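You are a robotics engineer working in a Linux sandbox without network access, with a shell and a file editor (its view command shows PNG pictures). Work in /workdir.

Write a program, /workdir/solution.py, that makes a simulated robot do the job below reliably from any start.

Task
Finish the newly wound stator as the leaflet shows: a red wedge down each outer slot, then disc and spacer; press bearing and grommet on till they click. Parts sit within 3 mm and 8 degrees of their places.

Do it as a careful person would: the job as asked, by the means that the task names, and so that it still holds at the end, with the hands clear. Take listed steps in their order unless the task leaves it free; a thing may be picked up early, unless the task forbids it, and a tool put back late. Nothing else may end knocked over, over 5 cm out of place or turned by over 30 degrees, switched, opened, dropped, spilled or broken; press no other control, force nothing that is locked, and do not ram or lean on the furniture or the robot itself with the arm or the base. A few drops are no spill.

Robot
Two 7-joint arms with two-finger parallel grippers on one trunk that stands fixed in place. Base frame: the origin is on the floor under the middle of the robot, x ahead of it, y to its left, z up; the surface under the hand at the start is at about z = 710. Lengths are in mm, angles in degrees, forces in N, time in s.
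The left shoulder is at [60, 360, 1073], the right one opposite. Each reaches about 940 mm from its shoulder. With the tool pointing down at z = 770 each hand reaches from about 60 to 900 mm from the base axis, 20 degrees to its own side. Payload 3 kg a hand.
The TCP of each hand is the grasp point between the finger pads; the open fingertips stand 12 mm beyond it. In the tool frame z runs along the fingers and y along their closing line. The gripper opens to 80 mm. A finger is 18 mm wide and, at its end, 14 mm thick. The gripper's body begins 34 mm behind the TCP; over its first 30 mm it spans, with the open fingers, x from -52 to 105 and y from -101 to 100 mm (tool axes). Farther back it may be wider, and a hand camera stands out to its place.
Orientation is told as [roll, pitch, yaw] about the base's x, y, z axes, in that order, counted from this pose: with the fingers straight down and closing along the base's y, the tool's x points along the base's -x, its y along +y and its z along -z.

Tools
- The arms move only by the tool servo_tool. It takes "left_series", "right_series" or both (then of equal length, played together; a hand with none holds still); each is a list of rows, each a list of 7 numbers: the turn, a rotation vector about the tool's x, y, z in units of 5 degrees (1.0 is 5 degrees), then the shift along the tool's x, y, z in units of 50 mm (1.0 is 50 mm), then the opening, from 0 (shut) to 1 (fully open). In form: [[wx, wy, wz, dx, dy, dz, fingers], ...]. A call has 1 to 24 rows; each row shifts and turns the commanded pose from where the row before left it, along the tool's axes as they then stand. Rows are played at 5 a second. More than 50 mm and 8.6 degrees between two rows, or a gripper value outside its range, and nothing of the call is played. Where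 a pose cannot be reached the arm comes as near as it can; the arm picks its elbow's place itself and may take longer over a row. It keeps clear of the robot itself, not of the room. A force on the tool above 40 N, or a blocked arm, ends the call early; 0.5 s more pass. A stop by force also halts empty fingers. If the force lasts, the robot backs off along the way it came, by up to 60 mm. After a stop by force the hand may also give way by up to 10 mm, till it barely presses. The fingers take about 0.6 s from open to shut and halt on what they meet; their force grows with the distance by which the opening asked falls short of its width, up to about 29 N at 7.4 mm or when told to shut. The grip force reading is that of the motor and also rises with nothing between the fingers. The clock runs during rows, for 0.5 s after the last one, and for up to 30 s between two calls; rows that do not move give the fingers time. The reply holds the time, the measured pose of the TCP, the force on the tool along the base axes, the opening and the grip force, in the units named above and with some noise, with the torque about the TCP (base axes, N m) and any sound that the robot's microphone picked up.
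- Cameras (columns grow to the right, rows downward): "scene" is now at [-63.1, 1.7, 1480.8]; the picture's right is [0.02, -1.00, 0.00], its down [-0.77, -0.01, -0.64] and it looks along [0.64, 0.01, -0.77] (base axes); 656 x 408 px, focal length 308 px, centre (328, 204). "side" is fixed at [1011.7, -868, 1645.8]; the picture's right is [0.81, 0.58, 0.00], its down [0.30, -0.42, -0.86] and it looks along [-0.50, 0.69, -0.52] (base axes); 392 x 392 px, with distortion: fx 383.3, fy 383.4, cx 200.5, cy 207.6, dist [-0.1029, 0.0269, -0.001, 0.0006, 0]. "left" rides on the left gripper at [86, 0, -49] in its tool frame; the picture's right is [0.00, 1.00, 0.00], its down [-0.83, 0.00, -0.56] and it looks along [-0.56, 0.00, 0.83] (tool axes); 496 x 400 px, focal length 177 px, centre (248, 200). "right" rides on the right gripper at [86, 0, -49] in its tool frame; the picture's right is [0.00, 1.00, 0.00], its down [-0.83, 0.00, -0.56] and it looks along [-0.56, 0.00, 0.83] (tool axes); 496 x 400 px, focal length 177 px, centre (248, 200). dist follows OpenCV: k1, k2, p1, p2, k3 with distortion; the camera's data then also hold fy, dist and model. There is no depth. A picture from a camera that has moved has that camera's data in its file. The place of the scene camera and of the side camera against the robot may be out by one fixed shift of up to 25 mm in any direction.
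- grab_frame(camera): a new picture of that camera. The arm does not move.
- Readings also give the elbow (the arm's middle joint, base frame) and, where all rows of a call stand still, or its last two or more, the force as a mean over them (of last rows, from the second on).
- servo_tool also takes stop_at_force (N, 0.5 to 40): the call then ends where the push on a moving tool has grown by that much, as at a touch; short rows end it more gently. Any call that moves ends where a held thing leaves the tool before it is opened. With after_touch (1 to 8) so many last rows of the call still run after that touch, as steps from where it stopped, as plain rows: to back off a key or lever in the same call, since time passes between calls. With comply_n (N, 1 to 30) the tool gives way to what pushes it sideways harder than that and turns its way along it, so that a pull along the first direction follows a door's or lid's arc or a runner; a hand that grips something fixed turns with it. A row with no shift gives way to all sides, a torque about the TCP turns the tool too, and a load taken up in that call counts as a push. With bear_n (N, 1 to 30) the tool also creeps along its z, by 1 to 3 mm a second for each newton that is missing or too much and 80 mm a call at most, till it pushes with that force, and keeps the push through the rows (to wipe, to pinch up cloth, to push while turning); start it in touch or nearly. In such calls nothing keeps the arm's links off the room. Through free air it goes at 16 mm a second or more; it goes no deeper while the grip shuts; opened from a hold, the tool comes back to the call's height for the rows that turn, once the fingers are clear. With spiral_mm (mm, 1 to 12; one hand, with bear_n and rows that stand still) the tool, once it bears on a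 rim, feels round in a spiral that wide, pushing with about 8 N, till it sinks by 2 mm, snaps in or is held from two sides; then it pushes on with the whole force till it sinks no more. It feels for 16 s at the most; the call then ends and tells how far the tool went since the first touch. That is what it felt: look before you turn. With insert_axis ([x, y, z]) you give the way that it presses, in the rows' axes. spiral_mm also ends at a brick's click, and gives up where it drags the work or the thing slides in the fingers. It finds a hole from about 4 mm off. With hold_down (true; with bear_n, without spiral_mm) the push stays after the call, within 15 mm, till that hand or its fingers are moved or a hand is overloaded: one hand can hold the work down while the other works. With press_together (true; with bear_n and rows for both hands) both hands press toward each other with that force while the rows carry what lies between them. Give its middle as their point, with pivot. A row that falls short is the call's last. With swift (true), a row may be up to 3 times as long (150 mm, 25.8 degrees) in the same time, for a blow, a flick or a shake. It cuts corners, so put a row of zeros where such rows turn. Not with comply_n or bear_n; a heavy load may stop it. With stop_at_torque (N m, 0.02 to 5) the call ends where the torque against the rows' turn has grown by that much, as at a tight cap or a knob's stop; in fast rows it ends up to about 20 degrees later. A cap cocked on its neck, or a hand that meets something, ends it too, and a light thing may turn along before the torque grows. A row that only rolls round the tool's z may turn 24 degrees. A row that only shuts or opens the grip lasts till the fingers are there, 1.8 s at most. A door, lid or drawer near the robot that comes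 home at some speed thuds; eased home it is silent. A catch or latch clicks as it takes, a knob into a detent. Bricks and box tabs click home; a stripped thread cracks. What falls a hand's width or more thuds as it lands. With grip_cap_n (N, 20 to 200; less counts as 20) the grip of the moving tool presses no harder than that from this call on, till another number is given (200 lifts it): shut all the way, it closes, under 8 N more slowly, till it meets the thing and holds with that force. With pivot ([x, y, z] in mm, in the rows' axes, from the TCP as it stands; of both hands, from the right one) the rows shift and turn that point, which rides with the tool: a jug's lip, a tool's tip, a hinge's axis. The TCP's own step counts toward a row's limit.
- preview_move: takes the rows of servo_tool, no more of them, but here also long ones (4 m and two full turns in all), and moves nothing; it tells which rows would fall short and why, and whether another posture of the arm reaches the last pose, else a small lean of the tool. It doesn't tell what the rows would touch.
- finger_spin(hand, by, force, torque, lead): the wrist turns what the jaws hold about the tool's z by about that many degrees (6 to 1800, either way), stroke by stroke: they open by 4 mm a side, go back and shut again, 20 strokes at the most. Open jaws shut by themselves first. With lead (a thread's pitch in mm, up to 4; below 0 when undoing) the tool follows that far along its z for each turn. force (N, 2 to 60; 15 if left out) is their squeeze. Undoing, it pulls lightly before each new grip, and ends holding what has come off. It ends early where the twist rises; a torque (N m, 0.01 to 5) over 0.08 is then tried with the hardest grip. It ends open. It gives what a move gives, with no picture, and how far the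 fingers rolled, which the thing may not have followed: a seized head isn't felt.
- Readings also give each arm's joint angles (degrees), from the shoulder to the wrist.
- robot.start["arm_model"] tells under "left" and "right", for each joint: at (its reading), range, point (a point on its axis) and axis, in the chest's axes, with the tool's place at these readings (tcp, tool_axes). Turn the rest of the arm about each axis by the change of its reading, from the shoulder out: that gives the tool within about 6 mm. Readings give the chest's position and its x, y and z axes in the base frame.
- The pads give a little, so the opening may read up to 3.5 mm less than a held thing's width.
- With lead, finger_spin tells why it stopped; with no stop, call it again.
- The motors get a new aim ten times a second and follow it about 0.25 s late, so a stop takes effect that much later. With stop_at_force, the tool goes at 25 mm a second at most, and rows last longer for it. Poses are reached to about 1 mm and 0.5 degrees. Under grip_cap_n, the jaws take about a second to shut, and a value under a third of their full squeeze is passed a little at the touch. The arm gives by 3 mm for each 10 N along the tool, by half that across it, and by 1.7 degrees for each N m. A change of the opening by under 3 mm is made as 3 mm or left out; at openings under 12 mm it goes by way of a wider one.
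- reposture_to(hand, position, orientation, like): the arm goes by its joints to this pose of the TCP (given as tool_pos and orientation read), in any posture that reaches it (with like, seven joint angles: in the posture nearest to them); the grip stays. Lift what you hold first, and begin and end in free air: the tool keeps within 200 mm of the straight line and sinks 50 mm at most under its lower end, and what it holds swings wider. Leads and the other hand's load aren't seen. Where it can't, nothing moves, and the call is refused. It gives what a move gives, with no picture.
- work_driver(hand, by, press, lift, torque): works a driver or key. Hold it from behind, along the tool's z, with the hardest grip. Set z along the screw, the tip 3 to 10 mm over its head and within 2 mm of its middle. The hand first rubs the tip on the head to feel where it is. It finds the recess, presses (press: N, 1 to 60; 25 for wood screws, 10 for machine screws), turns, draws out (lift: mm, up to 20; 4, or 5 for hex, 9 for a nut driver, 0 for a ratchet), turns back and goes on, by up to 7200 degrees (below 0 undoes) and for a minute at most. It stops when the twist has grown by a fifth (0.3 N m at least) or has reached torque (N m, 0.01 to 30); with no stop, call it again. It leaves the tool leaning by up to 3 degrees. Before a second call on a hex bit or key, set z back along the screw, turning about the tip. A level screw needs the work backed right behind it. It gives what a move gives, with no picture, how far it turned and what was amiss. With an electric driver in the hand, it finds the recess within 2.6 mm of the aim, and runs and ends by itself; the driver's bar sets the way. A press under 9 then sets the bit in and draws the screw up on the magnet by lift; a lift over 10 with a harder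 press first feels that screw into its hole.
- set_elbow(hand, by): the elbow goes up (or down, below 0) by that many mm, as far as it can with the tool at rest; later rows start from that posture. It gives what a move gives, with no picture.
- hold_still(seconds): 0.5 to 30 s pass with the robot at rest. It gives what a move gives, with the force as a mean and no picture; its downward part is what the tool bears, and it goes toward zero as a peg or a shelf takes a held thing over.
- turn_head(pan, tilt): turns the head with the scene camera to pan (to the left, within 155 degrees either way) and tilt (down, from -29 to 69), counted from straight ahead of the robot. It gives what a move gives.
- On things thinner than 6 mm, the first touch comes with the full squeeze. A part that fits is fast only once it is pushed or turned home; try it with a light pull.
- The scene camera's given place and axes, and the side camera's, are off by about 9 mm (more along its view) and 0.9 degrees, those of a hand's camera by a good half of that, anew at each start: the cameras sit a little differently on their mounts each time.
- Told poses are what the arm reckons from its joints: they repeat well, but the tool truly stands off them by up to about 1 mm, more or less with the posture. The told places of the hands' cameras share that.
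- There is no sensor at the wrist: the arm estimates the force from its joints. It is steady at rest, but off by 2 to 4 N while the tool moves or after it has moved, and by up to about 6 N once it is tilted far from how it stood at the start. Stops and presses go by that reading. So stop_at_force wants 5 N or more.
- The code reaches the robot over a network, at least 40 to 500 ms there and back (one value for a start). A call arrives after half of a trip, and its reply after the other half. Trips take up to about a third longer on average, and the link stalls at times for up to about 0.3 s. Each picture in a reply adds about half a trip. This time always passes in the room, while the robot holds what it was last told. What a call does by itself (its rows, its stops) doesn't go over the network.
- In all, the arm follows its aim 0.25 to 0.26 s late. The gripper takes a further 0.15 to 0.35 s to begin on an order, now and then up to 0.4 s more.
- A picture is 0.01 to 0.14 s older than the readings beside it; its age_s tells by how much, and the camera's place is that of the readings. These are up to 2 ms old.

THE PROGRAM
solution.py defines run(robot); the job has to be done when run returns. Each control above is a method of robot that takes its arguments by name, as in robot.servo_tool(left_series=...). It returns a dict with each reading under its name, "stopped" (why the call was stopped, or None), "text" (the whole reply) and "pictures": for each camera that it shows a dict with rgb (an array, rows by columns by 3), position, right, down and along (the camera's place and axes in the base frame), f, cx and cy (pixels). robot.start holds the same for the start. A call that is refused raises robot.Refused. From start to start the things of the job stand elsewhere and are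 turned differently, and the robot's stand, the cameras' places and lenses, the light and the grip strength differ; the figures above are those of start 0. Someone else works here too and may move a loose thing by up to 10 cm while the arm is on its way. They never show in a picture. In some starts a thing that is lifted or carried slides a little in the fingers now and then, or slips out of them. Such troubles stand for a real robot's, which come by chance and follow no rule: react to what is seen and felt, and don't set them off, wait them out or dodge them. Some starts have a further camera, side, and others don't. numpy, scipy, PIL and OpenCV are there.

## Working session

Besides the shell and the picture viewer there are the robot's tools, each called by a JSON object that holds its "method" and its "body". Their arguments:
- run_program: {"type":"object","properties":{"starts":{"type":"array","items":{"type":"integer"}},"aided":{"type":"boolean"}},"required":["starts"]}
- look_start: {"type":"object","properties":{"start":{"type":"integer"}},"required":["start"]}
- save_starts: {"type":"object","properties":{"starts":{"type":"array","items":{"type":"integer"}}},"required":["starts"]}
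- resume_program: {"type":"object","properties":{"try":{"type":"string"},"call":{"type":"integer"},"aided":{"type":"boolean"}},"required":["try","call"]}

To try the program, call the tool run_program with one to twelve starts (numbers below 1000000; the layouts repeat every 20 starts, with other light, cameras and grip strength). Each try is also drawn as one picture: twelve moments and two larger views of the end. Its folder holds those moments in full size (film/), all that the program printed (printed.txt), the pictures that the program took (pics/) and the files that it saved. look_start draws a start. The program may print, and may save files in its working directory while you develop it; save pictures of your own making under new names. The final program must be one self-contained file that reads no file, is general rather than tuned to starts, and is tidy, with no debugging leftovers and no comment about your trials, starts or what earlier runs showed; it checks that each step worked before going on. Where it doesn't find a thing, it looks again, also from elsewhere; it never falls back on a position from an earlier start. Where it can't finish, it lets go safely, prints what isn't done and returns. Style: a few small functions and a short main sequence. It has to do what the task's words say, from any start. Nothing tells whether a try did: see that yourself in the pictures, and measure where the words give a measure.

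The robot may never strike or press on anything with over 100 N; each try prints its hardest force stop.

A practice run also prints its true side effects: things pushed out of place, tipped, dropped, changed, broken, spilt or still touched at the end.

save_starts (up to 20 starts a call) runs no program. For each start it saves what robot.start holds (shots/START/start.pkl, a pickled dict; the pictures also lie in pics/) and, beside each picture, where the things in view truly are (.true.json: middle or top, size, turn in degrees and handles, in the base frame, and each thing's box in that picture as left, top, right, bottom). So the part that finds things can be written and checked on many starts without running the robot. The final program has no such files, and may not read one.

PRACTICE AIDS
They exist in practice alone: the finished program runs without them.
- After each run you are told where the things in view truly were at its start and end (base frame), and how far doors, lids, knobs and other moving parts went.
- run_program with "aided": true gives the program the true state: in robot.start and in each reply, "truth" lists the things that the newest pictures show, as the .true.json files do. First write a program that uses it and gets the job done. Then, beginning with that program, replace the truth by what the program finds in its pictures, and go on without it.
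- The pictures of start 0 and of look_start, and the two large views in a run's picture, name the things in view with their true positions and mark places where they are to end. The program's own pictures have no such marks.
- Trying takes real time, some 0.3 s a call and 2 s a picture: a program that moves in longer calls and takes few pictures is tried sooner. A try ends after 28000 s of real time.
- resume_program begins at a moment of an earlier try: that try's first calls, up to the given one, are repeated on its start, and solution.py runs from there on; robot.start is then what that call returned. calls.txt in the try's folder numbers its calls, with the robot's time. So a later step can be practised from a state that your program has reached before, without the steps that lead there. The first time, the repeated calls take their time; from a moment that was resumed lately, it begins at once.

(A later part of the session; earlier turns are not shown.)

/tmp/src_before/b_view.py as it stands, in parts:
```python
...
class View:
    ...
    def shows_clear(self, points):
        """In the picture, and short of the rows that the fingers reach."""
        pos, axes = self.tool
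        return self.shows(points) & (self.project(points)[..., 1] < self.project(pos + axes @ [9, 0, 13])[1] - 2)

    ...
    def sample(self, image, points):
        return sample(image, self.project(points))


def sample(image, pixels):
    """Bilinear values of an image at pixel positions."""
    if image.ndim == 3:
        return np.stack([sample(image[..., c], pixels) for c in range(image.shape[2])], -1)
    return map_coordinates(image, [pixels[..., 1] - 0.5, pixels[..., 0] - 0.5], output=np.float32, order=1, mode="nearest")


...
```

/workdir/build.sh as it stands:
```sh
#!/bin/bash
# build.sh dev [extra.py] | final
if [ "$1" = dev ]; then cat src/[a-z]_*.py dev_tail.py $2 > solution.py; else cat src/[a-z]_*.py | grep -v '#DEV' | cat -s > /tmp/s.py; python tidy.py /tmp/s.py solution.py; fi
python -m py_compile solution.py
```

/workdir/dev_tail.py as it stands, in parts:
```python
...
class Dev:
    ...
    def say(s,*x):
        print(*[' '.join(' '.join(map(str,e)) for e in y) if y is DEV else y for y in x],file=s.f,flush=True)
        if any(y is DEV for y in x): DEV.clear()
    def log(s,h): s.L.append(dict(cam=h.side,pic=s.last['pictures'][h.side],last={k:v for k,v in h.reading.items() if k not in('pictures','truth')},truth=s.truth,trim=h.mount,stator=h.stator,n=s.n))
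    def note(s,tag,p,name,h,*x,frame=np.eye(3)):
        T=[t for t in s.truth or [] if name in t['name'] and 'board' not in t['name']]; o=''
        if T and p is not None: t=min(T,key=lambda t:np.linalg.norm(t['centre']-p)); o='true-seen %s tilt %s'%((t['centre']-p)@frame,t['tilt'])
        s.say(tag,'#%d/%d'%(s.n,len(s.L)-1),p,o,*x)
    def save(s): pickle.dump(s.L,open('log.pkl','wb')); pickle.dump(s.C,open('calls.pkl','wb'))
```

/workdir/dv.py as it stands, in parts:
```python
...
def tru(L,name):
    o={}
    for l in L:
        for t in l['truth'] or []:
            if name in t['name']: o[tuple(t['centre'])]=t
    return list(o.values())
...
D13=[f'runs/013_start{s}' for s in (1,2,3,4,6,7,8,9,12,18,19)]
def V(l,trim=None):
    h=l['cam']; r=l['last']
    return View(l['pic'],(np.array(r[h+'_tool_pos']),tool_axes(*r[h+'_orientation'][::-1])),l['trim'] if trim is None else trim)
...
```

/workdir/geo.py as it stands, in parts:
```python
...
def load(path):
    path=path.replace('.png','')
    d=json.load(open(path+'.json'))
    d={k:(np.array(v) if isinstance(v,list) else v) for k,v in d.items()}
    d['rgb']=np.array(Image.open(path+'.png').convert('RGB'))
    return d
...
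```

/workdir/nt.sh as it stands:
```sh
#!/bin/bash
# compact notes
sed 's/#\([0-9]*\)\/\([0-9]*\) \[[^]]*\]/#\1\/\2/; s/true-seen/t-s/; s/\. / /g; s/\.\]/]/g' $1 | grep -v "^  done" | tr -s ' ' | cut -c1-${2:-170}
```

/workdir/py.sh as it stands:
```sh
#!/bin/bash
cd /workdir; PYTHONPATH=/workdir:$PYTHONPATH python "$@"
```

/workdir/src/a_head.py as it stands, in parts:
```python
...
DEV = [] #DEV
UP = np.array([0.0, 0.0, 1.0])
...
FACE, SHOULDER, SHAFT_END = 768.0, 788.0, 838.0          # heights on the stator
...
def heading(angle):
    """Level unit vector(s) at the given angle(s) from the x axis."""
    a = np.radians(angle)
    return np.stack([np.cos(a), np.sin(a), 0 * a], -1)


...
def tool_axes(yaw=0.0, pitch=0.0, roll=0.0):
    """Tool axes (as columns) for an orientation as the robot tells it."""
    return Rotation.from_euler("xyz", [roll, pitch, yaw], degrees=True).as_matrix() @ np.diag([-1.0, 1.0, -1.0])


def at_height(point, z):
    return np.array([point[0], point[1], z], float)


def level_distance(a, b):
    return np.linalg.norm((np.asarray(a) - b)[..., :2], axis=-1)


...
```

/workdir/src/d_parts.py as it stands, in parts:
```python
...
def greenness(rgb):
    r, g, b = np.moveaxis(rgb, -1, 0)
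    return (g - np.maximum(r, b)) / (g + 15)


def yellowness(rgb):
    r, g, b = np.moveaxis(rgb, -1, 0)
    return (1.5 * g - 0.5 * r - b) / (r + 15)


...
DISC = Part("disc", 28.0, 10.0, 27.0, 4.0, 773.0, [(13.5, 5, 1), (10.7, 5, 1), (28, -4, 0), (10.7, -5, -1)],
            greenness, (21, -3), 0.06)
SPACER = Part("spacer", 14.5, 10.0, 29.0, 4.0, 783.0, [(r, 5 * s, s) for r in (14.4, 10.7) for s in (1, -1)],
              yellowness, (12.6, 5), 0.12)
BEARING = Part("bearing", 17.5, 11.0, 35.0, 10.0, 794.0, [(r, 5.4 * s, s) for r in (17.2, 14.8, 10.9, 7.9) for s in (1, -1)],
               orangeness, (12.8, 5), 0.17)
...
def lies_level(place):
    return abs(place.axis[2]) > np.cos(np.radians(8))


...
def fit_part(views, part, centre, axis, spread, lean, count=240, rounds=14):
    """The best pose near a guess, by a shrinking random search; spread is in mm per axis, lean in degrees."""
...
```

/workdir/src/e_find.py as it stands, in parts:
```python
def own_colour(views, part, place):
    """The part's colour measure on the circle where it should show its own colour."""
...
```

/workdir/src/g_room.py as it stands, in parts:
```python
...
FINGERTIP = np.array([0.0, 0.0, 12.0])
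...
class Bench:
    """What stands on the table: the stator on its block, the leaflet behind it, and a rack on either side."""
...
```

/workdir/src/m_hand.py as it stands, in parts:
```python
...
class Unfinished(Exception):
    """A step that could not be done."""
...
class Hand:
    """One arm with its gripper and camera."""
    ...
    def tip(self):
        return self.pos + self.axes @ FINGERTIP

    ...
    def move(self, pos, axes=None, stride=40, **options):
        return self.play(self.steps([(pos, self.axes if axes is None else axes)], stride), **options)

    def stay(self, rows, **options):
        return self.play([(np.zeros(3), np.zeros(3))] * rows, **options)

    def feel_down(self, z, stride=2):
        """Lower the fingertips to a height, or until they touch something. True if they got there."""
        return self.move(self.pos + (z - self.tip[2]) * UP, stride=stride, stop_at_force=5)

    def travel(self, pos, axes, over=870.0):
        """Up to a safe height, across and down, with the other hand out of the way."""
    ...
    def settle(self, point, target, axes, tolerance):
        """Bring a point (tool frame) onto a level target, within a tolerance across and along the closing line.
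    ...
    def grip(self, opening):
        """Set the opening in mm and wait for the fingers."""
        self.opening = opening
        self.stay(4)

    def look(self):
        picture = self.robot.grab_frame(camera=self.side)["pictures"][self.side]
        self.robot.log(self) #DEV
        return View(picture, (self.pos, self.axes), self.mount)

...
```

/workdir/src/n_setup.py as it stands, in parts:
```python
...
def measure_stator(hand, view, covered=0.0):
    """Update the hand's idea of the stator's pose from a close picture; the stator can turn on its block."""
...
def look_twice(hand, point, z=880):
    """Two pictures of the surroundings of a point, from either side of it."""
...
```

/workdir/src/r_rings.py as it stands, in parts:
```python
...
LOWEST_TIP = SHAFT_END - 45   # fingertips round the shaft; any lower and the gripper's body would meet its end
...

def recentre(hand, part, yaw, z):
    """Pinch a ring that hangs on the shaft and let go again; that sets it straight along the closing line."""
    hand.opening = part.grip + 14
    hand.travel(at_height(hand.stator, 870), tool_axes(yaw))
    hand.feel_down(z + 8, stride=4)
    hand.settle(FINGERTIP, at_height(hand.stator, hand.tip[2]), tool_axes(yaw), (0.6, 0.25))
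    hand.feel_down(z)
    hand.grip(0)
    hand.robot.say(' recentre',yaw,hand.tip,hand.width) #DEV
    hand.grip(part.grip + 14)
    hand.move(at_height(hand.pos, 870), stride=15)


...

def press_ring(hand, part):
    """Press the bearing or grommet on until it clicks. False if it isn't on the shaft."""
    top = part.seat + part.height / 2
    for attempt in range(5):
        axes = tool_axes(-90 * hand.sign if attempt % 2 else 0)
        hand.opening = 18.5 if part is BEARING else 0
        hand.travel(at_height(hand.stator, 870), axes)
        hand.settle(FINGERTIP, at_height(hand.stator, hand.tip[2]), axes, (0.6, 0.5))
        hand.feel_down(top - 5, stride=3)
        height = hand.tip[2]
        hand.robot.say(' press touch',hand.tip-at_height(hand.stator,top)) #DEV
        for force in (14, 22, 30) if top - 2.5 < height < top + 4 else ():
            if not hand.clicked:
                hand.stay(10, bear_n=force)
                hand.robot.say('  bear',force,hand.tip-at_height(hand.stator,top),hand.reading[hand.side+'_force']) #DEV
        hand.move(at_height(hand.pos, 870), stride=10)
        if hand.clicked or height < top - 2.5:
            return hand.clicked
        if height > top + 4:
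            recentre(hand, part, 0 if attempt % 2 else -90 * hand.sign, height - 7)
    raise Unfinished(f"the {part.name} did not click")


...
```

```bash
cd /workdir; cat > mkres.py <<'E'
# mkres.py run_dir call  -> prints a prelude that rebuilds the hands' knowledge at that call
import sys,pickle,numpy as np
L=pickle.load(open('runs/'+sys.argv[1]+'/log.pkl','rb')); n=int(sys.argv[2]); K={}
for l in L:
    if l['n']<=n and l['stator'] is not None: K[l['cam']]=([float(v) for v in l['trim']],[float(v) for v in l['stator']])
print('KNOWN=',K)
print('''
def resumed(robot):
    robot=Dev(robot); r=robot.hold_still(seconds=0.5)
    robot.start=dict(r,pictures={s:robot.grab_frame(camera=s)['pictures'][s] for s in ('left','right')})
    left,right=Hand(robot,'left'),Hand(robot,'right'); left.other,right.other=right,left
    for h in (left,right):
        h.mount,h.stator=map(np.array,KNOWN[h.side])
        if h.opening<3: h.opening=0
    bench=Bench(left.stator)
    return robot,left,right,bench
''')
E
cat > exp/x3.py <<'E'
def ERR(p): return 0
def see(hand,part):
    hand.opening=60
    views = look_twice(hand, hand.stator[:3], 870)
    measure_stator(hand,views[-1],covered=30)
    places = [fit_part(views, part, at_height(hand.stator, z), UP, [1, 1, 2], lean) for z, lean in ((part.seat, 2), (SHOULDER + 3, 10))]
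    place = max(places, key=lambda p: p.score)
    hand.robot.note(' seat',place.centre,part.name,hand,['%.2f'%p.score for p in places],place.axis*57,place.centre-hand.stator[:3],DEV)
    return place
def run(robot):
    robot,hand,right,bench=resumed(robot)
    part=SPACER
    try:
      for k in range(3):
        place=see(hand,part)
        if place.centre[2]<786: break
        yaw=np.degrees(np.arctan2(place.axis[1],place.axis[0]))%180-90
        axes=tool_axes(yaw)
        hand.opening=17
        hand.travel(at_height(hand.stator,870),axes)
        hand.settle(FINGERTIP, at_height(hand.stator, hand.tip[2]), axes, (0.6, 0.4))
        hand.feel_down(LOWEST_TIP,stride=3); robot.say('touch',yaw,hand.tip,hand.width,hand.reading['left_force'])
        hand.look(); robot.note('  ',hand.tip,part.name,hand)
        hand.opening=26
        hand.stay(5); robot.say('spread',hand.tip,hand.width,hand.reading['left_force'])
        hand.look(); robot.note('  ',hand.tip,part.name,hand)
        hand.move(at_height(hand.pos,870),stride=15)
    finally: robot.save()
E
python mkres.py 020_start3 102 > /tmp/pre.py; ./build.sh dev "/tmp/pre.py exp/x3.py"; sed -n 100,104p runs/020_start3/calls.txt
```

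```text
100 150.8 s grab_frame
101 152.4 s servo_tool
102 152.6 s grab_frame
103 156.7 s servo_tool
104 160.5 s servo_tool
```

{"method": "resume_program", "body": {"try": "020_start3", "call": 101, "aided": true}}

```text
start 3: the program ran to its end; ended at 196 s after 30 calls; force stops 0; side effects: none; picture: runs/021_start3/film.png
truly, at the start (base frame, mm): long red wedge middle [463.0, -20.0, 735.0], turned -90.0 degrees; long red wedge middle [463.0, -52.0, 735.0], turned -90.0 degrees; long red wedge middle [463.0, -84.0, 735.0], turned -90.0 degrees; long red wedge middle [463.0, -116.0, 735.0], turned -90.0 degrees; long red wedge middle [458.0, 251.0, 735.0], turned -88.0 degrees; long red wedge middle [463.0, -148.0, 735.0], turned -90.0 degrees; long red wedge middle [459.0, 219.0, 735.0], turned -88.0 degrees; long red wedge middle [463.0, -180.0, 735.0], turned -90.0 degrees; green insulating disc middle [539.0, 347.0, 731.0], turned -88.0 degrees; brass spacer middle [537.0, 229.0, 723.0], turned -3.0 degrees; orange sealed bearing middle [423.0, -192.0, 720.0], turned -174.0 degrees; black grommet middle [423.0, -135.0, 721.0], turned -76.0 degrees; wedge and disc board middle [509.0, 301.0, 720.0], turned -88.0 degrees; wedge and bearing board middle [515.0, -100.0, 720.0], turned -90.0 degrees; newly wound stator middle [515.0, 100.0, 781.0], turned -90.0 degrees; stator leaflet middle [706.0, 152.0, 844.0], turned -90.0 degrees
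truly, at the end (base frame, mm): long red wedge middle [463.0, -20.0, 735.0], turned -90.0 degrees; long red wedge middle [463.0, -52.0, 735.0], turned -90.0 degrees; long red wedge middle [463.0, -84.0, 735.0], turned -90.0 degrees; long red wedge middle [463.0, -116.0, 735.0], turned -90.0 degrees; long red wedge middle [458.0, 251.0, 735.0], turned -88.0 degrees; long red wedge middle [463.0, -148.0, 735.0], turned -90.0 degrees; long red wedge middle [459.0, 219.0, 735.0], turned -88.0 degrees; green insulating disc middle [515.0, 100.0, 773.0], turned -89.0 degrees; brass spacer middle [515.0, 100.0, 783.0], turned 50.0 degrees; orange sealed bearing middle [423.0, -192.0, 720.0], turned -174.0 degrees; black grommet middle [423.0, -135.0, 721.0], turned -76.0 degrees; newly wound stator middle [515.0, 100.0, 781.0], turned -90.0 degrees; wedging block middle [515.0, 100.0, 730.0], turned -90.0 degrees; stator leaflet middle [706.0, 152.0, 844.0], turned -90.0 degrees; wedge and bearing board middle [515.0, -100.0, 720.0], turned -90.0 degrees; wedge and disc board middle [509.0, 301.0, 720.0], turned -88.0 degrees
```

```bash
cd /workdir; ./nt.sh runs/021_start3/notes.txt 220; python mkres.py 020_start19 124 > /tmp/pre.py; ./build.sh dev "/tmp/pre.py exp/x3.py"; sed -n 122,125p runs/020_start19/calls.txt
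```

```text
 seat #7/1 t-s [-0.3 -0.1 -1 ] tilt 18 ['0.31', '0.39'] [-17.5 -11.5 53 ] [-1.1 -0.8 21.3] face 86
touch -56.68343004587487 [516.2 99.2 799.1] 16.6 [0.0, -1.2, 2.5]
 #13/2 t-s [ -2.2 -0.2 -10.1] tilt 18
spread [516.1 99.2 799 ] 25.6 [-0.1, -1.2, 1.7]
 #15/3 t-s [ -2.1 -0.2 -10 ] tilt 18
 seat #20/5 t-s [-0.7 0.6 -1.4] tilt 18 ['0.28', '0.41'] [-18.9 -10.8 52.7] [-1.1 -0.6 21.3] settle 3 face 84
touch -60.25594851136353 [516.4 99.1 798.2] 16.6 [-0.2, -0.8, 0.8]
 #23/6 t-s [ -1.4 0.9 -15.2] tilt 0
spread [515.3 98.8 798.4] 25.6 [-0.1, -0.5, 0.6]
 #25/7 t-s [ -0.3 1.2 -15.4] tilt 0
 seat #30/9 t-s [-0.8 0.2 0.6] tilt 0 ['0.28', '0.25'] [-0.7 0.1 57 ] [ 1 0.1 13.6] settle 0 face 84
122 221.1 s grab_frame
123 222.7 s servo_tool
124 223.1 s grab_frame
125 227.5 s servo_tool
```

{"method": "resume_program", "body": {"try": "020_start19", "call": 123, "aided": true}}

```text
start 19: the program ran to its end; ended at 248 s after 17 calls; force stops 0; side effects: none; picture: runs/022_start19/film.png
truly, at the start (base frame, mm): long red wedge middle [500.0, -119.0, 735.0], turned -86.0 degrees; long red wedge middle [502.0, -151.0, 735.0], turned -86.0 degrees; long red wedge middle [504.0, -183.0, 735.0], turned -86.0 degrees; long red wedge middle [503.0, 181.0, 735.0], turned -91.0 degrees; long red wedge middle [507.0, -214.0, 735.0], turned -86.0 degrees; long red wedge middle [502.0, 149.0, 735.0], turned -91.0 degrees; long red wedge middle [509.0, -246.0, 735.0], turned -86.0 degrees; long red wedge middle [502.0, 117.0, 735.0], turned -91.0 degrees; long red wedge middle [511.0, -278.0, 735.0], turned -86.0 degrees; green insulating disc middle [589.0, 240.0, 731.0], turned -91.0 degrees; brass spacer middle [586.0, 145.0, 723.0], turned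 -91.0 degrees; orange sealed bearing middle [641.0, -202.0, 722.0], turned 161.0 degrees; black grommet middle [596.0, -100.0, 725.0], turned 2.0 degrees; wedge and disc board middle [556.0, 195.0, 720.0], turned -91.0 degrees; newly wound stator middle [565.0, 0.0, 781.0], turned -90.0 degrees; stator leaflet middle [756.0, 52.0, 844.0], turned -90.0 degrees
truly, at the end (base frame, mm): long red wedge middle [500.0, -119.0, 735.0], turned -86.0 degrees; long red wedge middle [502.0, -151.0, 735.0], turned -86.0 degrees; long red wedge middle [504.0, -183.0, 735.0], turned -86.0 degrees; long red wedge middle [503.0, 181.0, 735.0], turned -91.0 degrees; long red wedge middle [507.0, -214.0, 735.0], turned -86.0 degrees; long red wedge middle [502.0, 149.0, 735.0], turned -91.0 degrees; long red wedge middle [509.0, -246.0, 735.0], turned -86.0 degrees; long red wedge middle [502.0, 117.0, 735.0], turned -91.0 degrees; long red wedge middle [511.0, -278.0, 735.0], turned -86.0 degrees; green insulating disc middle [565.0, 0.0, 773.0], turned -87.0 degrees; brass spacer middle [565.0, 0.0, 783.0], turned -118.0 degrees; orange sealed bearing middle [641.0, -202.0, 722.0], turned 161.0 degrees; black grommet middle [596.0, -100.0, 725.0], turned 2.0 degrees; newly wound stator middle [565.0, 0.0, 781.0], turned -90.0 degrees; wedging block middle [565.0, 0.0, 730.0], turned -90.0 degrees; stator leaflet middle [756.0, 52.0, 844.0], turned -90.0 degrees
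```

```bash
cd /workdir; ./nt.sh runs/022_start19/notes.txt 220
```

```text
 seat #7/1 t-s [ 0.3 0.5 -0.9] tilt 19 ['0.28', '0.41'] [-19.8 11 52.3] [-1.4 1 22.1] face 88
touch 60.9381982588489 [566 -0.5 797.9] 17.4 [0.3, -1.2, -1.6]
 #10/2 t-s [ -1 0.5 -14.9] tilt 0
spread [566 -0.5 798 ] 26.4 [0.4, -1.2, -1.6]
 #12/3 t-s [ -1 0.5 -15 ] tilt 0
 seat #17/5 t-s [ 0.7 -0.3 -0 ] tilt 0 ['0.38', '0.36'] [ 0.2 -0.2 57 ] [-0.7 -0.3 15.3] settle 0 face 85
```

```bash
cd /workdir; cat > /tmp/a.py <<'E'
from dv import *
import re
for d in sorted(glob.glob('runs/019_*')+glob.glob('runs/020_*')+glob.glob('runs/018_*')):
    try: L=log(d)
    except: continue
    idx=[int(m.group(1)) for m in re.finditer(r' seat #\d+/(\d+)',open(d+'/notes.txt').read())]
    for i in idx[:5]+[-1]:
        if i<0: vs=[V(L[k],L[15]['trim']) for k in range(len(L)) if L[k]['cam']=='left'][:2]; st=L[17]['stator']; T=[]
        else:
            vs=[V(L[i-1]),V(L[i])]; st=L[i]['stator']; T=L[i]['truth']
        o=''
        for part in (DISC,SPACER):
            t=[t for t in T if part.name in t['name'] and 'board' not in t['name'] and level_distance(t['centre'],st[:3])<8]
            if part is DISC and any('spacer' in t['name'] and level_distance(t['centre'],st[:3])<8 for t in T): o+=' '*60; continue
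            ps=[fit_part(vs, part, at_height(st, z), UP, [1, 1, 2], lean) for z, lean in ((part.seat, 2), (SHOULDER + 3, 10))]
            o+=' | %s %s '%(part.name[0],t[0]['centre'][2] if t else '  -  ')+' '.join('[%.2f z%.0f c%.2f t%2.0f]'%(p.score,p.centre[2],own_colour(vs,part,p),np.degrees(np.arccos(p.axis[2]))) for p in ps)
        print(d[5:],i,o)
E
./py.sh /tmp/a.py
```

```text
018_start2 -1  | d   -   [-0.10 z769 c-0.03 t 1] [-0.20 z790 c-0.03 t 2] | s   -   [-0.17 z782 c0.05 t 1] [-0.22 z793 c0.05 t20]
018_start22 -1  | d   -   [-0.19 z772 c-0.07 t 3] [-0.18 z793 c-0.08 t14] | s   -   [-0.20 z783 c0.04 t 1] [-0.22 z792 c0.04 t13]
018_start4 -1  | d   -   [-0.12 z769 c-0.03 t 1] [-0.16 z792 c-0.03 t14] | s   -   [-0.17 z782 c0.03 t 0] [-0.20 z791 c0.02 t13]
019_start1 26  | d 773.0 [0.34 z772 c0.19 t 0] [0.02 z787 c0.18 t 7] | s   -   [0.14 z781 c0.35 t 2] [0.09 z784 c0.35 t 9]
019_start1 34                                                              | s 783.0 [0.38 z782 c0.27 t 1] [0.36 z783 c0.26 t 4]
019_start1 -1  | d   -   [-0.14 z772 c-0.03 t 2] [-0.12 z793 c-0.04 t18] | s   -   [-0.23 z785 c0.06 t 1] [-0.15 z789 c0.05 t13]
019_start4 26  | d 773.0 [0.35 z775 c0.17 t 0] [0.06 z785 c0.16 t 8] | s   -   [0.25 z778 c0.37 t 3] [0.12 z786 c0.28 t10]
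019_start4 34                                                              | s 783.0 [0.34 z784 c0.25 t 0] [0.34 z785 c0.24 t 1]
019_start4 -1  | d   -   [-0.17 z771 c-0.03 t 1] [-0.15 z792 c-0.03 t 4] | s   -   [-0.14 z782 c0.03 t 1] [-0.14 z790 c0.03 t15]
019_start6 26  | d 773.0 [0.33 z774 c0.15 t 0] [0.05 z784 c0.14 t 5] | s   -   [0.11 z782 c0.35 t 1] [0.06 z785 c0.31 t12]
019_start6 34                                                              | s 783.0 [0.36 z784 c0.22 t 0] [0.35 z785 c0.22 t 1]
019_start6 -1  | d   -   [-0.08 z771 c0.00 t 0] [-0.17 z789 c0.00 t 7] | s   -   [-0.11 z782 c0.04 t 2] [-0.10 z788 c0.02 t22]
020_start19 27  | d 789.0 [0.05 z780 c0.14 t 2] [0.27 z790 c0.15 t18] | s   -   [0.13 z786 c0.40 t 1] [0.24 z790 c0.35 t17]
020_start19 29  | d 789.0 [0.01 z779 c0.14 t 3] [0.29 z791 c0.15 t19] | s   -   [0.17 z787 c0.40 t 0] [0.21 z791 c0.34 t19]
020_start19 31  | d 773.0 [0.36 z773 c0.14 t 0] [0.07 z786 c0.14 t 7] | s   -   [0.19 z782 c0.28 t 1] [0.13 z785 c0.26 t11]
020_start19 40                                                              | s 789.0 [0.33 z782 c0.25 t 0] [0.40 z790 c0.24 t23]
020_start19 42                                                              | s 789.0 [0.30 z782 c0.24 t 1] [0.40 z790 c0.24 t23]
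020_start19 -1  | d   -   [-0.22 z775 c-0.04 t 1] [-0.14 z793 c-0.05 t 6] | s   -   [-0.15 z787 c0.00 t 2] [-0.18 z790 c0.00 t13]
020_start3 27  | d 773.0 [0.25 z774 c0.14 t 0] [0.00 z786 c0.13 t 9] | s   -   [0.14 z783 c0.30 t 2] [0.12 z786 c0.29 t10]
020_start3 36                                                              | s 789.0 [0.28 z782 c0.27 t 0] [0.37 z790 c0.26 t21]
020_start3 38                                                              | s 789.0 [0.34 z787 c0.30 t 3] [0.43 z791 c0.30 t25]
020_start3 40                                                              | s 789.0 [0.28 z786 c0.30 t 4] [0.43 z790 c0.29 t25]
020_start3 42                                                              | s 789.0 [0.27 z782 c0.26 t 1] [0.42 z790 c0.29 t24]
020_start3 -1  | d   -   [-0.10 z770 c-0.02 t 1] [-0.24 z794 c-0.03 t 7] | s   -   [-0.17 z782 c0.00 t 1] [-0.22 z794 c-0.00 t22]
020_start6 27  | d 788.0 [-0.02 z778 c0.16 t 1] [0.20 z788 c0.15 t14] | s   -   [0.03 z784 c0.45 t 2] [0.10 z791 c0.40 t 4]
020_start6 29  | d 773.0 [0.35 z773 c0.15 t 0] [-0.03 z785 c0.14 t 5] | s   -   [0.11 z783 c0.36 t 1] [0.07 z785 c0.35 t11]
020_start6 38                                                              | s 783.0 [0.37 z782 c0.24 t 1] [0.36 z782 c0.24 t 1]
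020_start6 -1  | d   -   [-0.10 z771 c0.00 t 0] [-0.19 z789 c0.00 t 8] | s   -   [-0.15 z786 c0.03 t 1] [-0.17 z788 c0.03 t10]
```

```bash
cd /workdir; cat > /tmp/a.py <<'E'
from dv import *
import re
def band(vs,part,c):
    p=c+part.band[1]*UP+part.band[0]*heading(np.arange(0,360,15.))
    return np.median(np.concatenate([v.sample(v.rgb,p) for v in vs]),0)
for d in sorted(glob.glob('runs/019_*')+glob.glob('runs/020_*')):
    L=log(d)
    idx=[int(m.group(1)) for m in re.finditer(r' seat #\d+/(\d+)',open(d+'/notes.txt').read())]
    seen=set()
    for i in idx:
        vs=[V(L[i-1]),V(L[i])]; st=L[i]['stator']; T=L[i]['truth']
        z=tuple(t['centre'][2] for n in('disc','spacer') for t in T if n in t['name'] and 'board' not in t['name'] and level_distance(t['centre'],st[:3])<8)
        if z in seen: continue
        seen.add(z); c=band(vs,SPACER,at_height(st,783)); print(d[5:],z,c,'%.2f %.2f'%(yellowness(c),greenness(c)))
import pickle
C=pickle.load(open('cal13.pkl','rb'))
for d in D13:
    L=log(d); t=tru(L,'spacer')[0]; c=np.array(t['centre'])
    k=[k for k in C if str(d.split('start')[1]) in str(k)]
    o=[]
    for l in L:
        v=V(l)
        if np.linalg.norm(v.origin-c)<170 and v.shows_clear(c): o.append(band([v],SPACER,c))
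    if o: o=np.median(o,0); print(d,o,'%.2f %.2f'%(yellowness(o),greenness(o)))
E
./py.sh /tmp/a.py
```

```text
019_start1 (773.0,) [43.35 52.06 42.14] 0.24 0.13
019_start1 (773.0, 783.0) [87.24 65.2  30.08] 0.24 -0.27
019_start4 (773.0,) [50.99 73.81 59.4 ] 0.39 0.16
019_start4 (773.0, 783.0) [102.99  78.16  37.01] 0.24 -0.27
019_start6 (773.0,) [49.87 63.96 55.05] 0.25 0.11
019_start6 (773.0, 783.0) [99.18 76.71 38.64] 0.24 -0.24
020_start19 (789.0,) [34.89 54.63 43.92] 0.41 0.15
020_start19 (773.0,) [36.39 48.56 42.2 ] 0.24 0.10
020_start19 (773.0, 789.0) [70.09 57.86 29.84] 0.26 -0.17
020_start3 (773.0,) [44.82 51.71 46.06] 0.15 0.08
020_start3 (773.0, 789.0) [71.   61.12 34.82] 0.25 -0.13
020_start6 (788.0,) [43.5  74.04 61.54] 0.47 0.14
020_start6 (773.0,) [53.95 73.08 64.27] 0.27 0.10
020_start6 (773.0, 783.0) [95.81 75.5  41.39] 0.22 -0.22Traceback (most recent call last):
  File "/tmp/a.py", line 22, in <module>
    v=V(l)
  File "/workdir/dv.py", line 21, in V
    return View(l['pic'],(np.array(r[h+'_tool_pos']),tool_axes(*r[h+'_orientation'][::-1])),l['trim'] if trim is None else trim)
                                                                                            ~^^^^^^^^
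KeyError: 'trim'
```

```bash
cd /workdir; python - <<'E'
import re
p='src/d_parts.py'; s=open(p).read()
s=s.replace("return (1.5 * g - 0.5 * r - b) / (r + 15)","return (1.5 * g - 0.5 * r - b - 4 * np.maximum(g - r, 0)) / (r + 15)")
open(p,'w').write(s)
p='src/r_rings.py'; s=open(p).read()
a=s.index('def recentre'); b=s.index('def press_ring')
s=s[:a]+'''def over_shaft(hand, yaw, opening):
    """Bring the empty hand squarely over the shaft."""
    hand.opening = opening
    hand.travel(at_height(hand.stator, 870), tool_axes(yaw))
    hand.settle(FINGERTIP, at_height(hand.stator, hand.tip[2]), tool_axes(yaw), (0.6, 0.4))


def recentre(hand, part, yaw, z):
    """Pinch a ring that sits askew on the shaft and let go again; that sets it straight along the closing line."""
    over_shaft(hand, yaw, part.grip + 14)
    hand.feel_down(z, stride=3)
    hand.grip(0)
    hand.robot.say(' recentre',yaw,hand.tip,hand.width) #DEV
    hand.grip(part.grip + 14)
    hand.move(at_height(hand.pos, 870), stride=15)


def ease_down(hand, yaw):
    """Feel down along the shaft. Bear on a ring that hangs on the shoulder, and stroke it outward. False if none does."""
    over_shaft(hand, yaw, 17)
    hand.feel_down(LOWEST_TIP, stride=3)
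    hangs = hand.tip[2] > LOWEST_TIP + 1.5
    hand.robot.say(' ease',round(yaw),hand.tip) #DEV
    if hangs:
        hand.move(hand.pos - 2 * UP)
        hand.grip(26)
    hand.move(at_height(hand.pos, 870), stride=15)
    return hangs


def seat_loose_ring(hand, part):
    """See to it that the disc or spacer has slid down over the shaft's shoulder. False if it isn't on the shaft."""
    for attempt in range(10):
        hand.opening = 60
        views = look_twice(hand, hand.stator[:3], 870)
        measure_stator(hand, views[-1], covered=30)
        places = [fit_part(views, part, at_height(hand.stator, z), UP, [1, 1, 2], lean)
                  for z, lean in ((part.seat, 2), (SHOULDER + 3, 10), (SHAFT_END + 3, 10))]
        hand.robot.note(' seat',max(places, key=lambda p: p.score).centre,part.name,hand,['%.2f %.2f'%(p.score,own_colour(views, part, p)) for p in places],DEV) #DEV
        places = [p for p in places if p.score > 0.08 and own_colour(views, part, p) > 0.6 * part.pale]
        if not places:
            return False
        place = max(places, key=lambda p: p.score)
        lean = np.degrees(np.arctan2(place.axis[1], place.axis[0]))
        if place.centre[2] < part.seat + 4:
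            if not ease_down(hand, 0):
                return True
        elif place.centre[2] > SHOULDER + 15 or lies_level(place) or attempt % 3 == 2:
            recentre(hand, part, 0 if attempt % 2 else -90 * hand.sign, max(LOWEST_TIP, place.centre[2] - 1))
        else:
            ease_down(hand, lean % 180 - 90)
    raise Unfinished(f"the {part.name} does not slide down")


'''+s[b:]
s=s.replace('''        axes = tool_axes(-90 * hand.sign if attempt % 2 else 0)
        hand.opening = 18.5 if part is BEARING else 0
        hand.travel(at_height(hand.stator, 870), axes)
        hand.settle(FINGERTIP, at_height(hand.stator, hand.tip[2]), axes, (0.6, 0.5))
''','''        over_shaft(hand, -90 * hand.sign if attempt % 2 else 0, 18.5 if part is BEARING else 0)
''')
open(p,'w').write(s)
E
cat > exp/allerr.py <<'E'
WEDGES=True
_r=np.random.default_rng()
def ERR(part):
    e=(1.5 if part in (DISC,SPACER) else 0)*heading(_r.uniform(0,360)); DEV.append(('err',e[:2])); return e
E
./build.sh dev exp/allerr.py
```

```text
(no output)
```

{"method": "run_program", "body": {"starts": [10,13], "aided": true}}

```text
start 10: the program ran to its end; ended at 1077 s after 606 calls; force stops 0; side effects: none; picture: runs/023_start10/film.png
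truly, at the start (base frame, mm): long red wedge middle [463.0, -20.0, 735.0], turned -90.0 degrees; long red wedge middle [463.0, -52.0, 735.0], turned -90.0 degrees; long red wedge middle [463.0, -84.0, 735.0], turned -90.0 degrees; long red wedge middle [463.0, -116.0, 735.0], turned -90.0 degrees; green insulating disc middle [547.0, 345.0, 731.0], turned -90.0 degrees; brass spacer middle [505.0, 204.0, 723.0], turned 135.0 degrees; orange sealed bearing middle [548.0, -139.0, 723.0], turned 124.0 degrees; black grommet middle [514.0, -5.0, 725.0], turned 70.0 degrees; wedge and disc board middle [515.0, 300.0, 720.0], turned -90.0 degrees; newly wound stator middle [515.0, 100.0, 781.0], turned -90.0 degrees; wedging block middle [515.0, 100.0, 730.0], turned -90.0 degrees; stator leaflet middle [706.0, 152.0, 844.0], turned -90.0 degrees; wedge and bearing board middle [515.0, -100.0, 720.0], turned -90.0 degrees; copper wire middle [630.0, 583.0, 718.0]
truly, at the end (base frame, mm): long red wedge middle [499.0, 160.0, 767.0], turned -75.0 degrees; long red wedge middle [575.0, 84.0, 767.0], turned -14.0 degrees; long red wedge middle [471.0, 143.0, 767.0], turned -43.0 degrees; long red wedge middle [559.0, 57.0, 767.0], turned -44.0 degrees; long red wedge middle [456.0, 115.0, 767.0], turned -15.0 degrees; long red wedge middle [532.0, 40.0, 767.0], turned -75.0 degrees; long red wedge middle [531.0, 160.0, 767.0], turned -104.0 degrees; long red wedge middle [472.0, 56.0, 767.0], turned -135.0 degrees; long red wedge middle [559.0, 144.0, 767.0], turned -135.0 degrees; long red wedge middle [500.0, 40.0, 767.0], turned -105.0 degrees; long red wedge middle [575.0, 116.0, 767.0], turned -164.0 degrees; long red wedge middle [456.0, 84.0, 767.0], turned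 -165.0 degrees; green insulating disc middle [515.0, 100.0, 773.0], turned -93.0 degrees; brass spacer middle [515.0, 100.0, 783.0], turned -164.0 degrees; orange sealed bearing middle [515.0, 100.0, 794.0], turned 123.0 degrees; black grommet middle [515.0, 100.0, 835.0], turned 15.0 degrees
truly, parts that move: red side cutters handle turns from 0 (shut) to 38 (open) degrees: -0 at the start, -0 to -0 on the way, -0 at the end

start 13: the program ran to its end; ended at 1293 s after 622 calls; force stops 0; side effects: none; picture: runs/023_start13/film.png
truly, at the start (base frame, mm): long red wedge middle [463.0, -170.0, 735.0], turned -90.0 degrees; long red wedge middle [463.0, -202.0, 735.0], turned -90.0 degrees; long red wedge middle [463.0, -234.0, 735.0], turned -90.0 degrees; long red wedge middle [463.0, 134.0, 735.0], turned -90.0 degrees; long red wedge middle [463.0, 102.0, 735.0], turned -90.0 degrees; long red wedge middle [463.0, 70.0, 735.0], turned -90.0 degrees; long red wedge middle [463.0, -330.0, 735.0], turned -90.0 degrees; green insulating disc middle [547.0, 195.0, 731.0], turned -90.0 degrees; brass spacer middle [517.0, 70.0, 723.0], turned 133.0 degrees; orange sealed bearing middle [514.0, -274.0, 723.0], turned -13.0 degrees; black grommet middle [585.0, -313.0, 725.0], turned -117.0 degrees; stator leaflet middle [706.0, 2.0, 844.0], turned -90.0 degrees; wedge and bearing board middle [515.0, -250.0, 720.0], turned -90.0 degrees; newly wound stator middle [515.0, -50.0, 781.0], turned -90.0 degrees; wedging block middle [515.0, -50.0, 730.0], turned -90.0 degrees; wedge and disc board middle [515.0, 150.0, 720.0], turned -90.0 degrees
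truly, at the end (base frame, mm): long red wedge middle [498.0, 9.0, 767.0], turned -76.0 degrees; long red wedge middle [575.0, -66.0, 767.0], turned -14.0 degrees; long red wedge middle [471.0, -7.0, 767.0], turned -45.0 degrees; long red wedge middle [559.0, -93.0, 767.0], turned -44.0 degrees; long red wedge middle [455.0, -35.0, 767.0], turned -14.0 degrees; long red wedge middle [531.0, -110.0, 767.0], turned -75.0 degrees; long red wedge middle [531.0, 10.0, 767.0], turned -104.0 degrees; long red wedge middle [455.0, -67.0, 767.0], turned -164.0 degrees; long red wedge middle [558.0, -6.0, 767.0], turned -134.0 degrees; long red wedge middle [472.0, -94.0, 767.0], turned -135.0 degrees; long red wedge middle [574.0, -34.0, 767.0], turned -165.0 degrees; long red wedge middle [499.0, -110.0, 767.0], turned -104.0 degrees; green insulating disc middle [514.0, -50.0, 773.0], turned -90.0 degrees; brass spacer middle [515.0, -50.0, 783.0], turned -173.0 degrees; orange sealed bearing middle [515.0, -50.0, 794.0], turned -2.0 degrees; black grommet middle [515.0, -50.0, 835.0], turned -115.0 degrees
truly, parts that move: red side cutters handle turns from 0 (shut) to 38 (open) degrees: -0 at the start, -0 to -0 on the way, -0 at the end
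```

```bash
cd /workdir; ./nt.sh runs/023_start13/notes.txt 190
```

```text
right [ 85.9 -4.4 -52.4 -26.4 -26.5 86.9] [514.9 -49.4 769.2 0 0 0.1]
left [ 87.4 3.9 -53.2 -27 -26.6 87 ] [515.1 -50 768.5 0 0 0.1]
take #51/20 t-s [-1.5 -0.2 -0.2] tilt 0 1.6 rack 0.87 [ 0.2 -1.7 -0.1] settle 1 [ 56 46 -2 104 -64 25 112]
 slid [0 0.3 2.5] #54/21 t-s [-1.3 -0.3 -3.8] tilt 0 face 115 held 0.84
 slot -15 depth 0.5 [ 0.4 -0.6 -0.5] [515.1 -49.9 768.7 0 ] settle 0 [ 77 62 -42 81 13 64 116]
 slid [-0 0.1 2.3] #58/22 t-s [-1 0.1 -2.5] tilt 1 face 116 held 0.82
 slot -15 depth 7.8 [ 0.7 0.5 -7.8] [515.3 -50.1 768.3 0.1] settle 2 [ 77 62 -41 81 12 63 116]
take #71/24 t-s [-0.5 -0.3 0.8] tilt 0 1.6 rack 0.79 [-0.8 0.3 -0.1] settle 1 [ 88 56 -33 102 -5 16 75]
 slid [-0 0.4 2 ] #74/25 t-s [-0.1 -0.2 -1.3] tilt 0 face 124 held 0.85
 slot -45 depth 7.6 [ 0.7 0.5 -7.6] [514.9 -50.2 768 0 ] settle 0 [ 83 57 -40 94 5 43 97]
take #85/27 t-s [-0.7 -0.1 0.8] tilt 0 1.6 rack 0.8 [-0.8 0.1 -0.1] settle 1 [ 87 59 -31 95 -4 21 76]
 slid [0 0.1 2.8] #88/28 t-s [-2.2 0.1 -2.6] tilt 1 face 114 held 0.66
 slot -75 depth 8.4 [ 1 0.5 -8.4] [515.2 -50.2 768.4 -0.1] settle 0 [ 85 50 -38 109 -2 19 78]
take #102/30 t-s [-0 -0.2 -0.6] tilt 0 1.6 rack 0.87 [0.6 0.1 0.6] settle 2 [ 69 41 -23 120 -67 10 119]
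 slid [0 0.6 0.9] #105/31 t-s [ 0.7 -0.6 -2 ] tilt 0 face 120 held 0.91
 slot 15 depth 8.7 [ 0.2 -0 -8.7] [515.4 -49.3 769.2 -0.2] settle 0 [ 80 55 -46 102 13 51 110]
take #118/33 t-s [ 1.1 -0.6 -0.9] tilt 0 1.6 rack 0.84 [ 0.9 -0.8 0.4] settle 3 [ 90 50 -37 121 -8 3 75]
 slid [-0 0.4 0.7] #121/34 t-s [ 2.1 -0.6 -2 ] tilt 1 face 122 held 0.89
 slot 45 depth 7.2 [-0.4 0.4 -7.2] [514.9 -49.5 769.2 -0.1] settle 0 [ 85 50 -44 114 5 30 92]
take #133/36 t-s [-0 -0.2 -0.2] tilt 0 1.6 rack 0.87 [ 0.2 -0.5 -1.2] settle 2 [ 90 52 -35 116 -6 7 75]
 slid [0 0.6 1.7] #136/37 t-s [-0.9 -0.6 -2.3] tilt 0 face 119 held 0.84
 slot 75 depth 7.4 [ 0.3 0.2 -7.4] [515 -49.6 769 -0.5] settle 3 [ 85 44 -42 126 -5 8 75]
slots face 176 0.89 0.5, 0.86 1.9, 0.88 -0.2, 0.78 1.8, 0.50 2.9, 0.80 0.4, 0.15 12.0, 0.24 -5.4, -0.00 -0.9, 0.16 7.8, 0.11 -8.8, 0.38 -14.2,
slots face 177 0.89 -0.8, 0.85 2.1, 0.90 -0.3, 0.77 1.5, 0.49 2.1, 0.79 -1.2, 0.11 7.4, 0.07 11.2, 0.35 -13.7, 0.21 2.6, 0.50 -15.9, 0.55 -14.3,
take #167/43 t-s [-0.5 -0.4 -0 ] tilt 0 1.6 rack 0.91 [ 0 -0.9 -0.9] settle 2 [ 3 31 8 128 2 50 9]
 slid [-1.2 0.5 0 ] #170/44 t-s [ 0.1 -0.7 -0.2] tilt 0 face 152 held 0.89 held 0.89
 slot -165 depth 7.7 [-0.1 0.5 -7.7] [515.2 -50.1 768.9 -1.2] settle 0 [ 12 24 21 137 62 23 48]
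take #181/46 t-s [-0.3 -0.3 -0.1] tilt 0 1.6 rack 0.92 [ 0.1 -0.8 -0.5] settle 1 [ 1 30 6 129 1 50 7]
 slid [-1.1 0.7 -0 ] #184/47 t-s [ 0.9 -1 -0.5] tilt 1 face 143 held 0.85 held 0.84
 slot -135 depth 7.7 [-0.3 -0.1 -7.7] [515.5 -49.6 769 -1 ] settle 2 [ 11 27 15 129 34 40 41]
take #197/49 t-s [-0.6 -0.6 -1.1] tilt 0 1.6 rack 0.91 [ 1.1 -0.8 -0.3] settle 1 [ -2 30 6 130 -1 50 5]
 slid [ 0.5 0.7 -0 ] #200/50 t-s [-0.5 -0.7 -1.4] tilt 0 face 160 held 0.95 held 0.95
 slot -105 depth 8.2 [-0.2 0 -8.2] [515.8 -49.4 769.1 -1.1] settle 5 [ 10 33 14 117 14 55 29]
take #218/52 t-s [ 0.5 -0.3 -1 ] tilt 0 1.6 rack 0.97 [ 1 0.4 -1.3] settle 1 [ 6 35 15 123 2 52 19]
 slid [ 1.4 -0.3 -0 ] #221/53 t-s [-1.5 0.7 -0.6] tilt 0 face 143 held 0.82
 slot 165 depth 1.9 [ 0.8 -0.1 -1.9] [515.3 -49.9 768.3 -0.9] settle 4 [ 16 31 26 128 51 19 64]
 slid [0.1 0.1 0 ] #229/54 t-s [-1.3 0.6 -1 ] tilt 0 face 143 held 0.77 held 0.76
 slot 165 depth 7.2 [ 0.7 -0.3 -7.2] [515 -49.9 768.7 -0.8] settle 0 [ 17 32 25 128 51 18 64]
slots face 179 0.90 -0.3, 0.80 2.2, 0.87 -0.8, 0.78 2.3, 0.41 1.9, 0.85 -1.5, 0.72 0.8, 0.81 5.0, 0.86 -0.4, 0.71 -0.2, 0.20 -8.4, 0.35 -13.9,
slots face 164 0.88 -0.2, 0.84 2.5, 0.89 0.2, 0.74 1.1, 0.45 2.6, 0.83 -0.8, 0.72 2.2, 0.84 6.8, 0.86 0.7, 0.70 1.5, 0.18 -4.8, 0.47 -14.3,
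slots face 168 0.90 0.5, 0.85 2.9, 0.89 0.9, 0.79 2.2, 0.51 2.8, 0.81 -0.1, 0.76 2.5, 0.84 5.8, 0.85 1.1, 0.67 2.7, 0.14 -2.0, 0.47 -7.5,
take #286/62 t-s [ 0.1 -0.3 -0.4] tilt 0 1.6 rack 0.96 [ 0.4 0.2 -0.8] settle 3 [ 13 33 5 125 8 52 11]
 slid [ 0.9 -0.3 -0 ] #289/63 t-s [-1.4 0.7 -0.6] tilt 0 face 154 held 0.95 held 0.95
 slot 135 depth 8.0 [ 0.4 0.2 -8 ] [515 -50.3 768.6 -0.3] settle 1 [ 23 32 12 120 35 41 48]
slots face 173 0.87 -0.6, 0.87 2.0, 0.88 -0.4, 0.72 0.8, 0.43 2.4, 0.78 -0.4, 0.75 0.9, 0.82 5.3, 0.87 -0.7, 0.69 -0.3, 0.83 3.5, 0.49 -15.3,
slots face 175 0.88 -0.5, 0.83 2.4, 0.89 0.0, 0.73 1.6, 0.45 2.5, 0.80 -0.2, 0.75 3.3, 0.87 6.1, 0.87 0.6, 0.66 1.3, 0.81 2.8, -0.00 -0.2,
slots face 174 0.89 -0.7, 0.86 1.4, 0.89 -1.0, 0.75 1.1, 0.53 2.4, 0.83 -1.5, 0.74 0.9, 0.85 4.7, 0.87 -0.9, 0.64 -0.8, 0.81 3.9, 0.26 -10.8,
take #341/71 t-s [ 0.1 -1 -1.3] tilt 0 1.6 rack 0.94 [ 1.3 0.1 -0.9] settle 1 [ 10 31 5 127 6 50 9]
 slid [-0.1 -0.4 0 ] #344/72 t-s [ 0.5 0.8 -1.2] tilt 0 face 140 held 0.93 held 0.92
 slot 105 depth 9.5 [-0.1 0.3 -9.5] [514.9 -50.5 768.8 0.8] settle 0 [ 21 39 12 106 17 58 36]
slots face 174 0.89 -0.2, 0.83 1.9, 0.88 -0.3, 0.74 2.0, 0.47 2.8, 0.81 -0.4, 0.77 0.8, 0.85 5.1, 0.86 -0.4, 0.64 0.5, 0.81 4.0, 0.80 0.7,
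slots face 171 0.88 0.4, 0.82 2.9, 0.88 0.8, 0.74 2.7, 0.51 3.3, 0.80 1.1, 0.77 3.7, 0.87 6.2, 0.87 1.0, 0.59 2.5, 0.80 4.9, 0.80 2.5,
slots face 172 0.88 0.2, 0.84 2.7, 0.88 0.2, 0.74 2.1, 0.48 2.4, 0.81 0.3, 0.80 3.2, 0.87 5.6, 0.86 0.4, 0.62 2.1, 0.82 5.6, 0.82 1.5,
 survey disc 0.71[ 32 246 730] 0.00[ 2 27 771] 0.00[-10 97 724] 0.00[ 93 83 732]
 inspect disc #426/83 t-s [-1 -0.2 0.2] tilt 0 score 0.72 [ 0 -0 10] [0.4, -0.2, -0.1]
 down [-0.9 -0.1 -0.9] room 44 settle 0
 grip 25.7 [-0.9 0 12.3]
 held [-0.7 0 -0.2] #432/84 t-s [-1.1 0.1 0 ] tilt 0 score 0.19 [ 1.6 2 56.9] 25.7 [514.7 -49.8 768.5 0 0 0.6] face 77
 lowered #438/85 t-s [-0.7 -0.3 0.2] tilt 1 [ 1 -0.9 787.8] 25.7 err [ 1.3 -0.7] settle 2
 seat #444/87 t-s [ 0.9 0.5 -1.3] tilt 0 ['0.37 0.21', '0.09 0.20', '-0.20 -0.13'] face 71
 ease 0 [514.1 -51 838.5]
 seat #455/89 t-s [ 0.9 0.1 -1 ] tilt 0 ['0.36 0.21', '0.08 0.20', '-0.23 -0.13'] settle 2 face 77
 ease 0 [514.8 -50.8 792.1]
 survey spacer 0.57[ 2 120 722] 0.00[-70 288 714] 0.00[-70 112 715] 0.00[ 35 23 783]
 inspect spacer #469/94 t-s [ 0.5 -0.9 -0.7] tilt 0 score 0.67 [-0.2 -0.2 10 ] [0.0, 0.0, -49.8]
 down [-0.3 -0.5 0.2] room 6 settle 1 settle 1
 grip 27.7 [ 0 0 13.2]
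 held [ 1.1 0.3 -0.7] #476/95 t-s [-0 0.2 -0.6] tilt 0 score 0.49 [-1.2 -2.1 57 ] 27.7 [514.8 -49.9 768.5 0 0 0.7] face 80
 lowered #485/96 t-s [ 0.4 -0.5 -1.1] tilt 2 [ 0.7 1.4 789.1] 27.7 err [0.5 1.4] settle 5
 seat #491/98 t-s [ 0 -0.2 0.2] tilt 19 ['0.13 0.20', '0.30 0.23', '-0.03 0.05'] face 79
 ease -53 [513.8 -50.1 838.4]
 seat #501/100 t-s [ 0.3 -0.2 -0.1] tilt 0 ['0.31 0.23', '0.29 0.23', '-0.08 0.04'] settle 1 face 80
 ease 0 [514.9 -50.1 792 ]
 survey bearing 0.73[ -2 -222 724] 0.00[ 29 -391 725] 0.00[-55 -69 751] 0.00[ 28 -39 776]
 inspect bearing #516/105 t-s [ 0.7 -0.9 -2.2] tilt 0 score 0.76 [ 0.1 -0.1 10 ] [0.1, 0.0, 0.2]
 down [-0.1 -1 0 ] room 29 settle 0 settle 0
 grip 33.9 [-0.1 0 7.6]
#521 ['heard: thud', 'stopped in row 5 (right hand): the held thing left the tool; the commanded pose is now the measured one']
SLIPPED
 press touch [-0.2 0.4 -5.1]
 survey bearing 0.76[ 1 -222 722] 0.00[ -7 -54 781] 0.00[-19 -57 784] 0.00[-55 -69 752]
 inspect bearing #536/110 t-s [ 0.1 -0.7 -1.7] tilt 0 score 0.75 [ 0 -0.1 10 ] [0.3, 0.0, 0.2]
 down [ 0.4 -0.7 -0.4] room 32 settle 1 settle 0
 grip 33.5 [0.6 0 7.4]
 held [ 1.4 0.8 -1.1] #542/111 t-s [-0.2 0.5 -0.5] tilt 0 score 0.66 [ 1.3 -2.1 56.9] 33.5 [514.8 -49.9 769 0 0 0.6] face 78
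 lowered #545/112 t-s [-0.1 -0.1 -0.8] tilt 0 [ 0.3 -0 801.3] 33.5 err [-0 0] settle 0
 press touch [0.3 0.1 1.4]
 bear 14 [0.3 0.2 1.1] [-1.7, -3.2, 14.2]
#552 ['heard: snap']
 bear 22 [-0.3 0.2 0.5] [-7.2, -5.0, 21.6]
 survey grommet 0.53[ 71 -261 725] 0.03[ 79 -28 720] 0.02[106 -95 735] 0.00[ 82 -140 713]
 inspect grommet #563/117 t-s [-0.8 -0.7 -2.2] tilt 0 score 0.78 [-0.5 -0.1 10 ] [0.1, 0.0, 0.0]
 down [-0.7 -0.3 0.8] room 34 settle 1 settle 0
 grip 14.0 [-0.6 0 14.2]
 held [ 1.1 0.8 -1.6] #569/118 t-s [ 0 0.1 -1.9] tilt 1 score -0.09 [-2 6.3 56.6] 14.0 [514.9 -49.9 769.1 0 0 0.5] face 82
 lowered #574/119 t-s [-0.1 0.1 -2.1] tilt 1 [ 0.2 -0.2 830.6] 20.7 err [-0 -0] settle 2
 held [ 0.7 0.4 -1.8] #577/120 t-s [ 0.2 0.1 -2.3] tilt 1 score 0.53 [-1.5 1.1 57 ] 20.7 [514.7 -49.5 768.8 0 0 0.5] face 82
 lowered #583/121 t-s [ 0.3 -0.2 -2.2] tilt 1 [ -0 -0.2 830.7] 20.7 err [ 0 -0] settle 3
 laid [ 369.2 -199.8 722.2]
 inspect grommet #594/124 t-s [-0 -0.4 -1.3] tilt 0 score 0.79 [-0.5 -0.1 10 ] [-0.2, 0.0, -0.1]
 down [-0.1 -0.8 -0.2] room 44 settle 0
 grip 14.0 [ 0.1 0 13.1]
 held [ 1.4 -1.2 -0.9] #600/125 t-s [-0.2 -0 -1.1] tilt 0 score -0.06 [-0.2 6.6 56.6] 14.0 [514.7 -49.5 768.9 0 0 0.6] face 81
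 lowered #606/126 t-s [-0.2 -0.5 -0.7] tilt 0 [ 0.5 0.1 833.2] 21.4 err [-0 0] settle 3
 held [ 1.6 0.3 -1 ] #609/127 t-s [ 0.2 -0.7 -1.2] tilt 0 score 0.55 [-1.9 1.5 56.9] 21.4 [514.7 -49.6 768.9 0 0 0.5] face 83
 lowered #613/128 t-s [ 0.1 -0.5 -0.7] tilt 0 [ 0.2 0 829.2] 21.4 err [-0 0] settle 1
 press touch [-0.3 0.3 1 ]
 bear 14 [-0.2 0.4 0.8] [-3.2, -1.3, 14.9]
#619 ['heard: snap']
 bear 22 [-0.3 0.5 -0.1] [-7.3, -5.4, 23.1]
```

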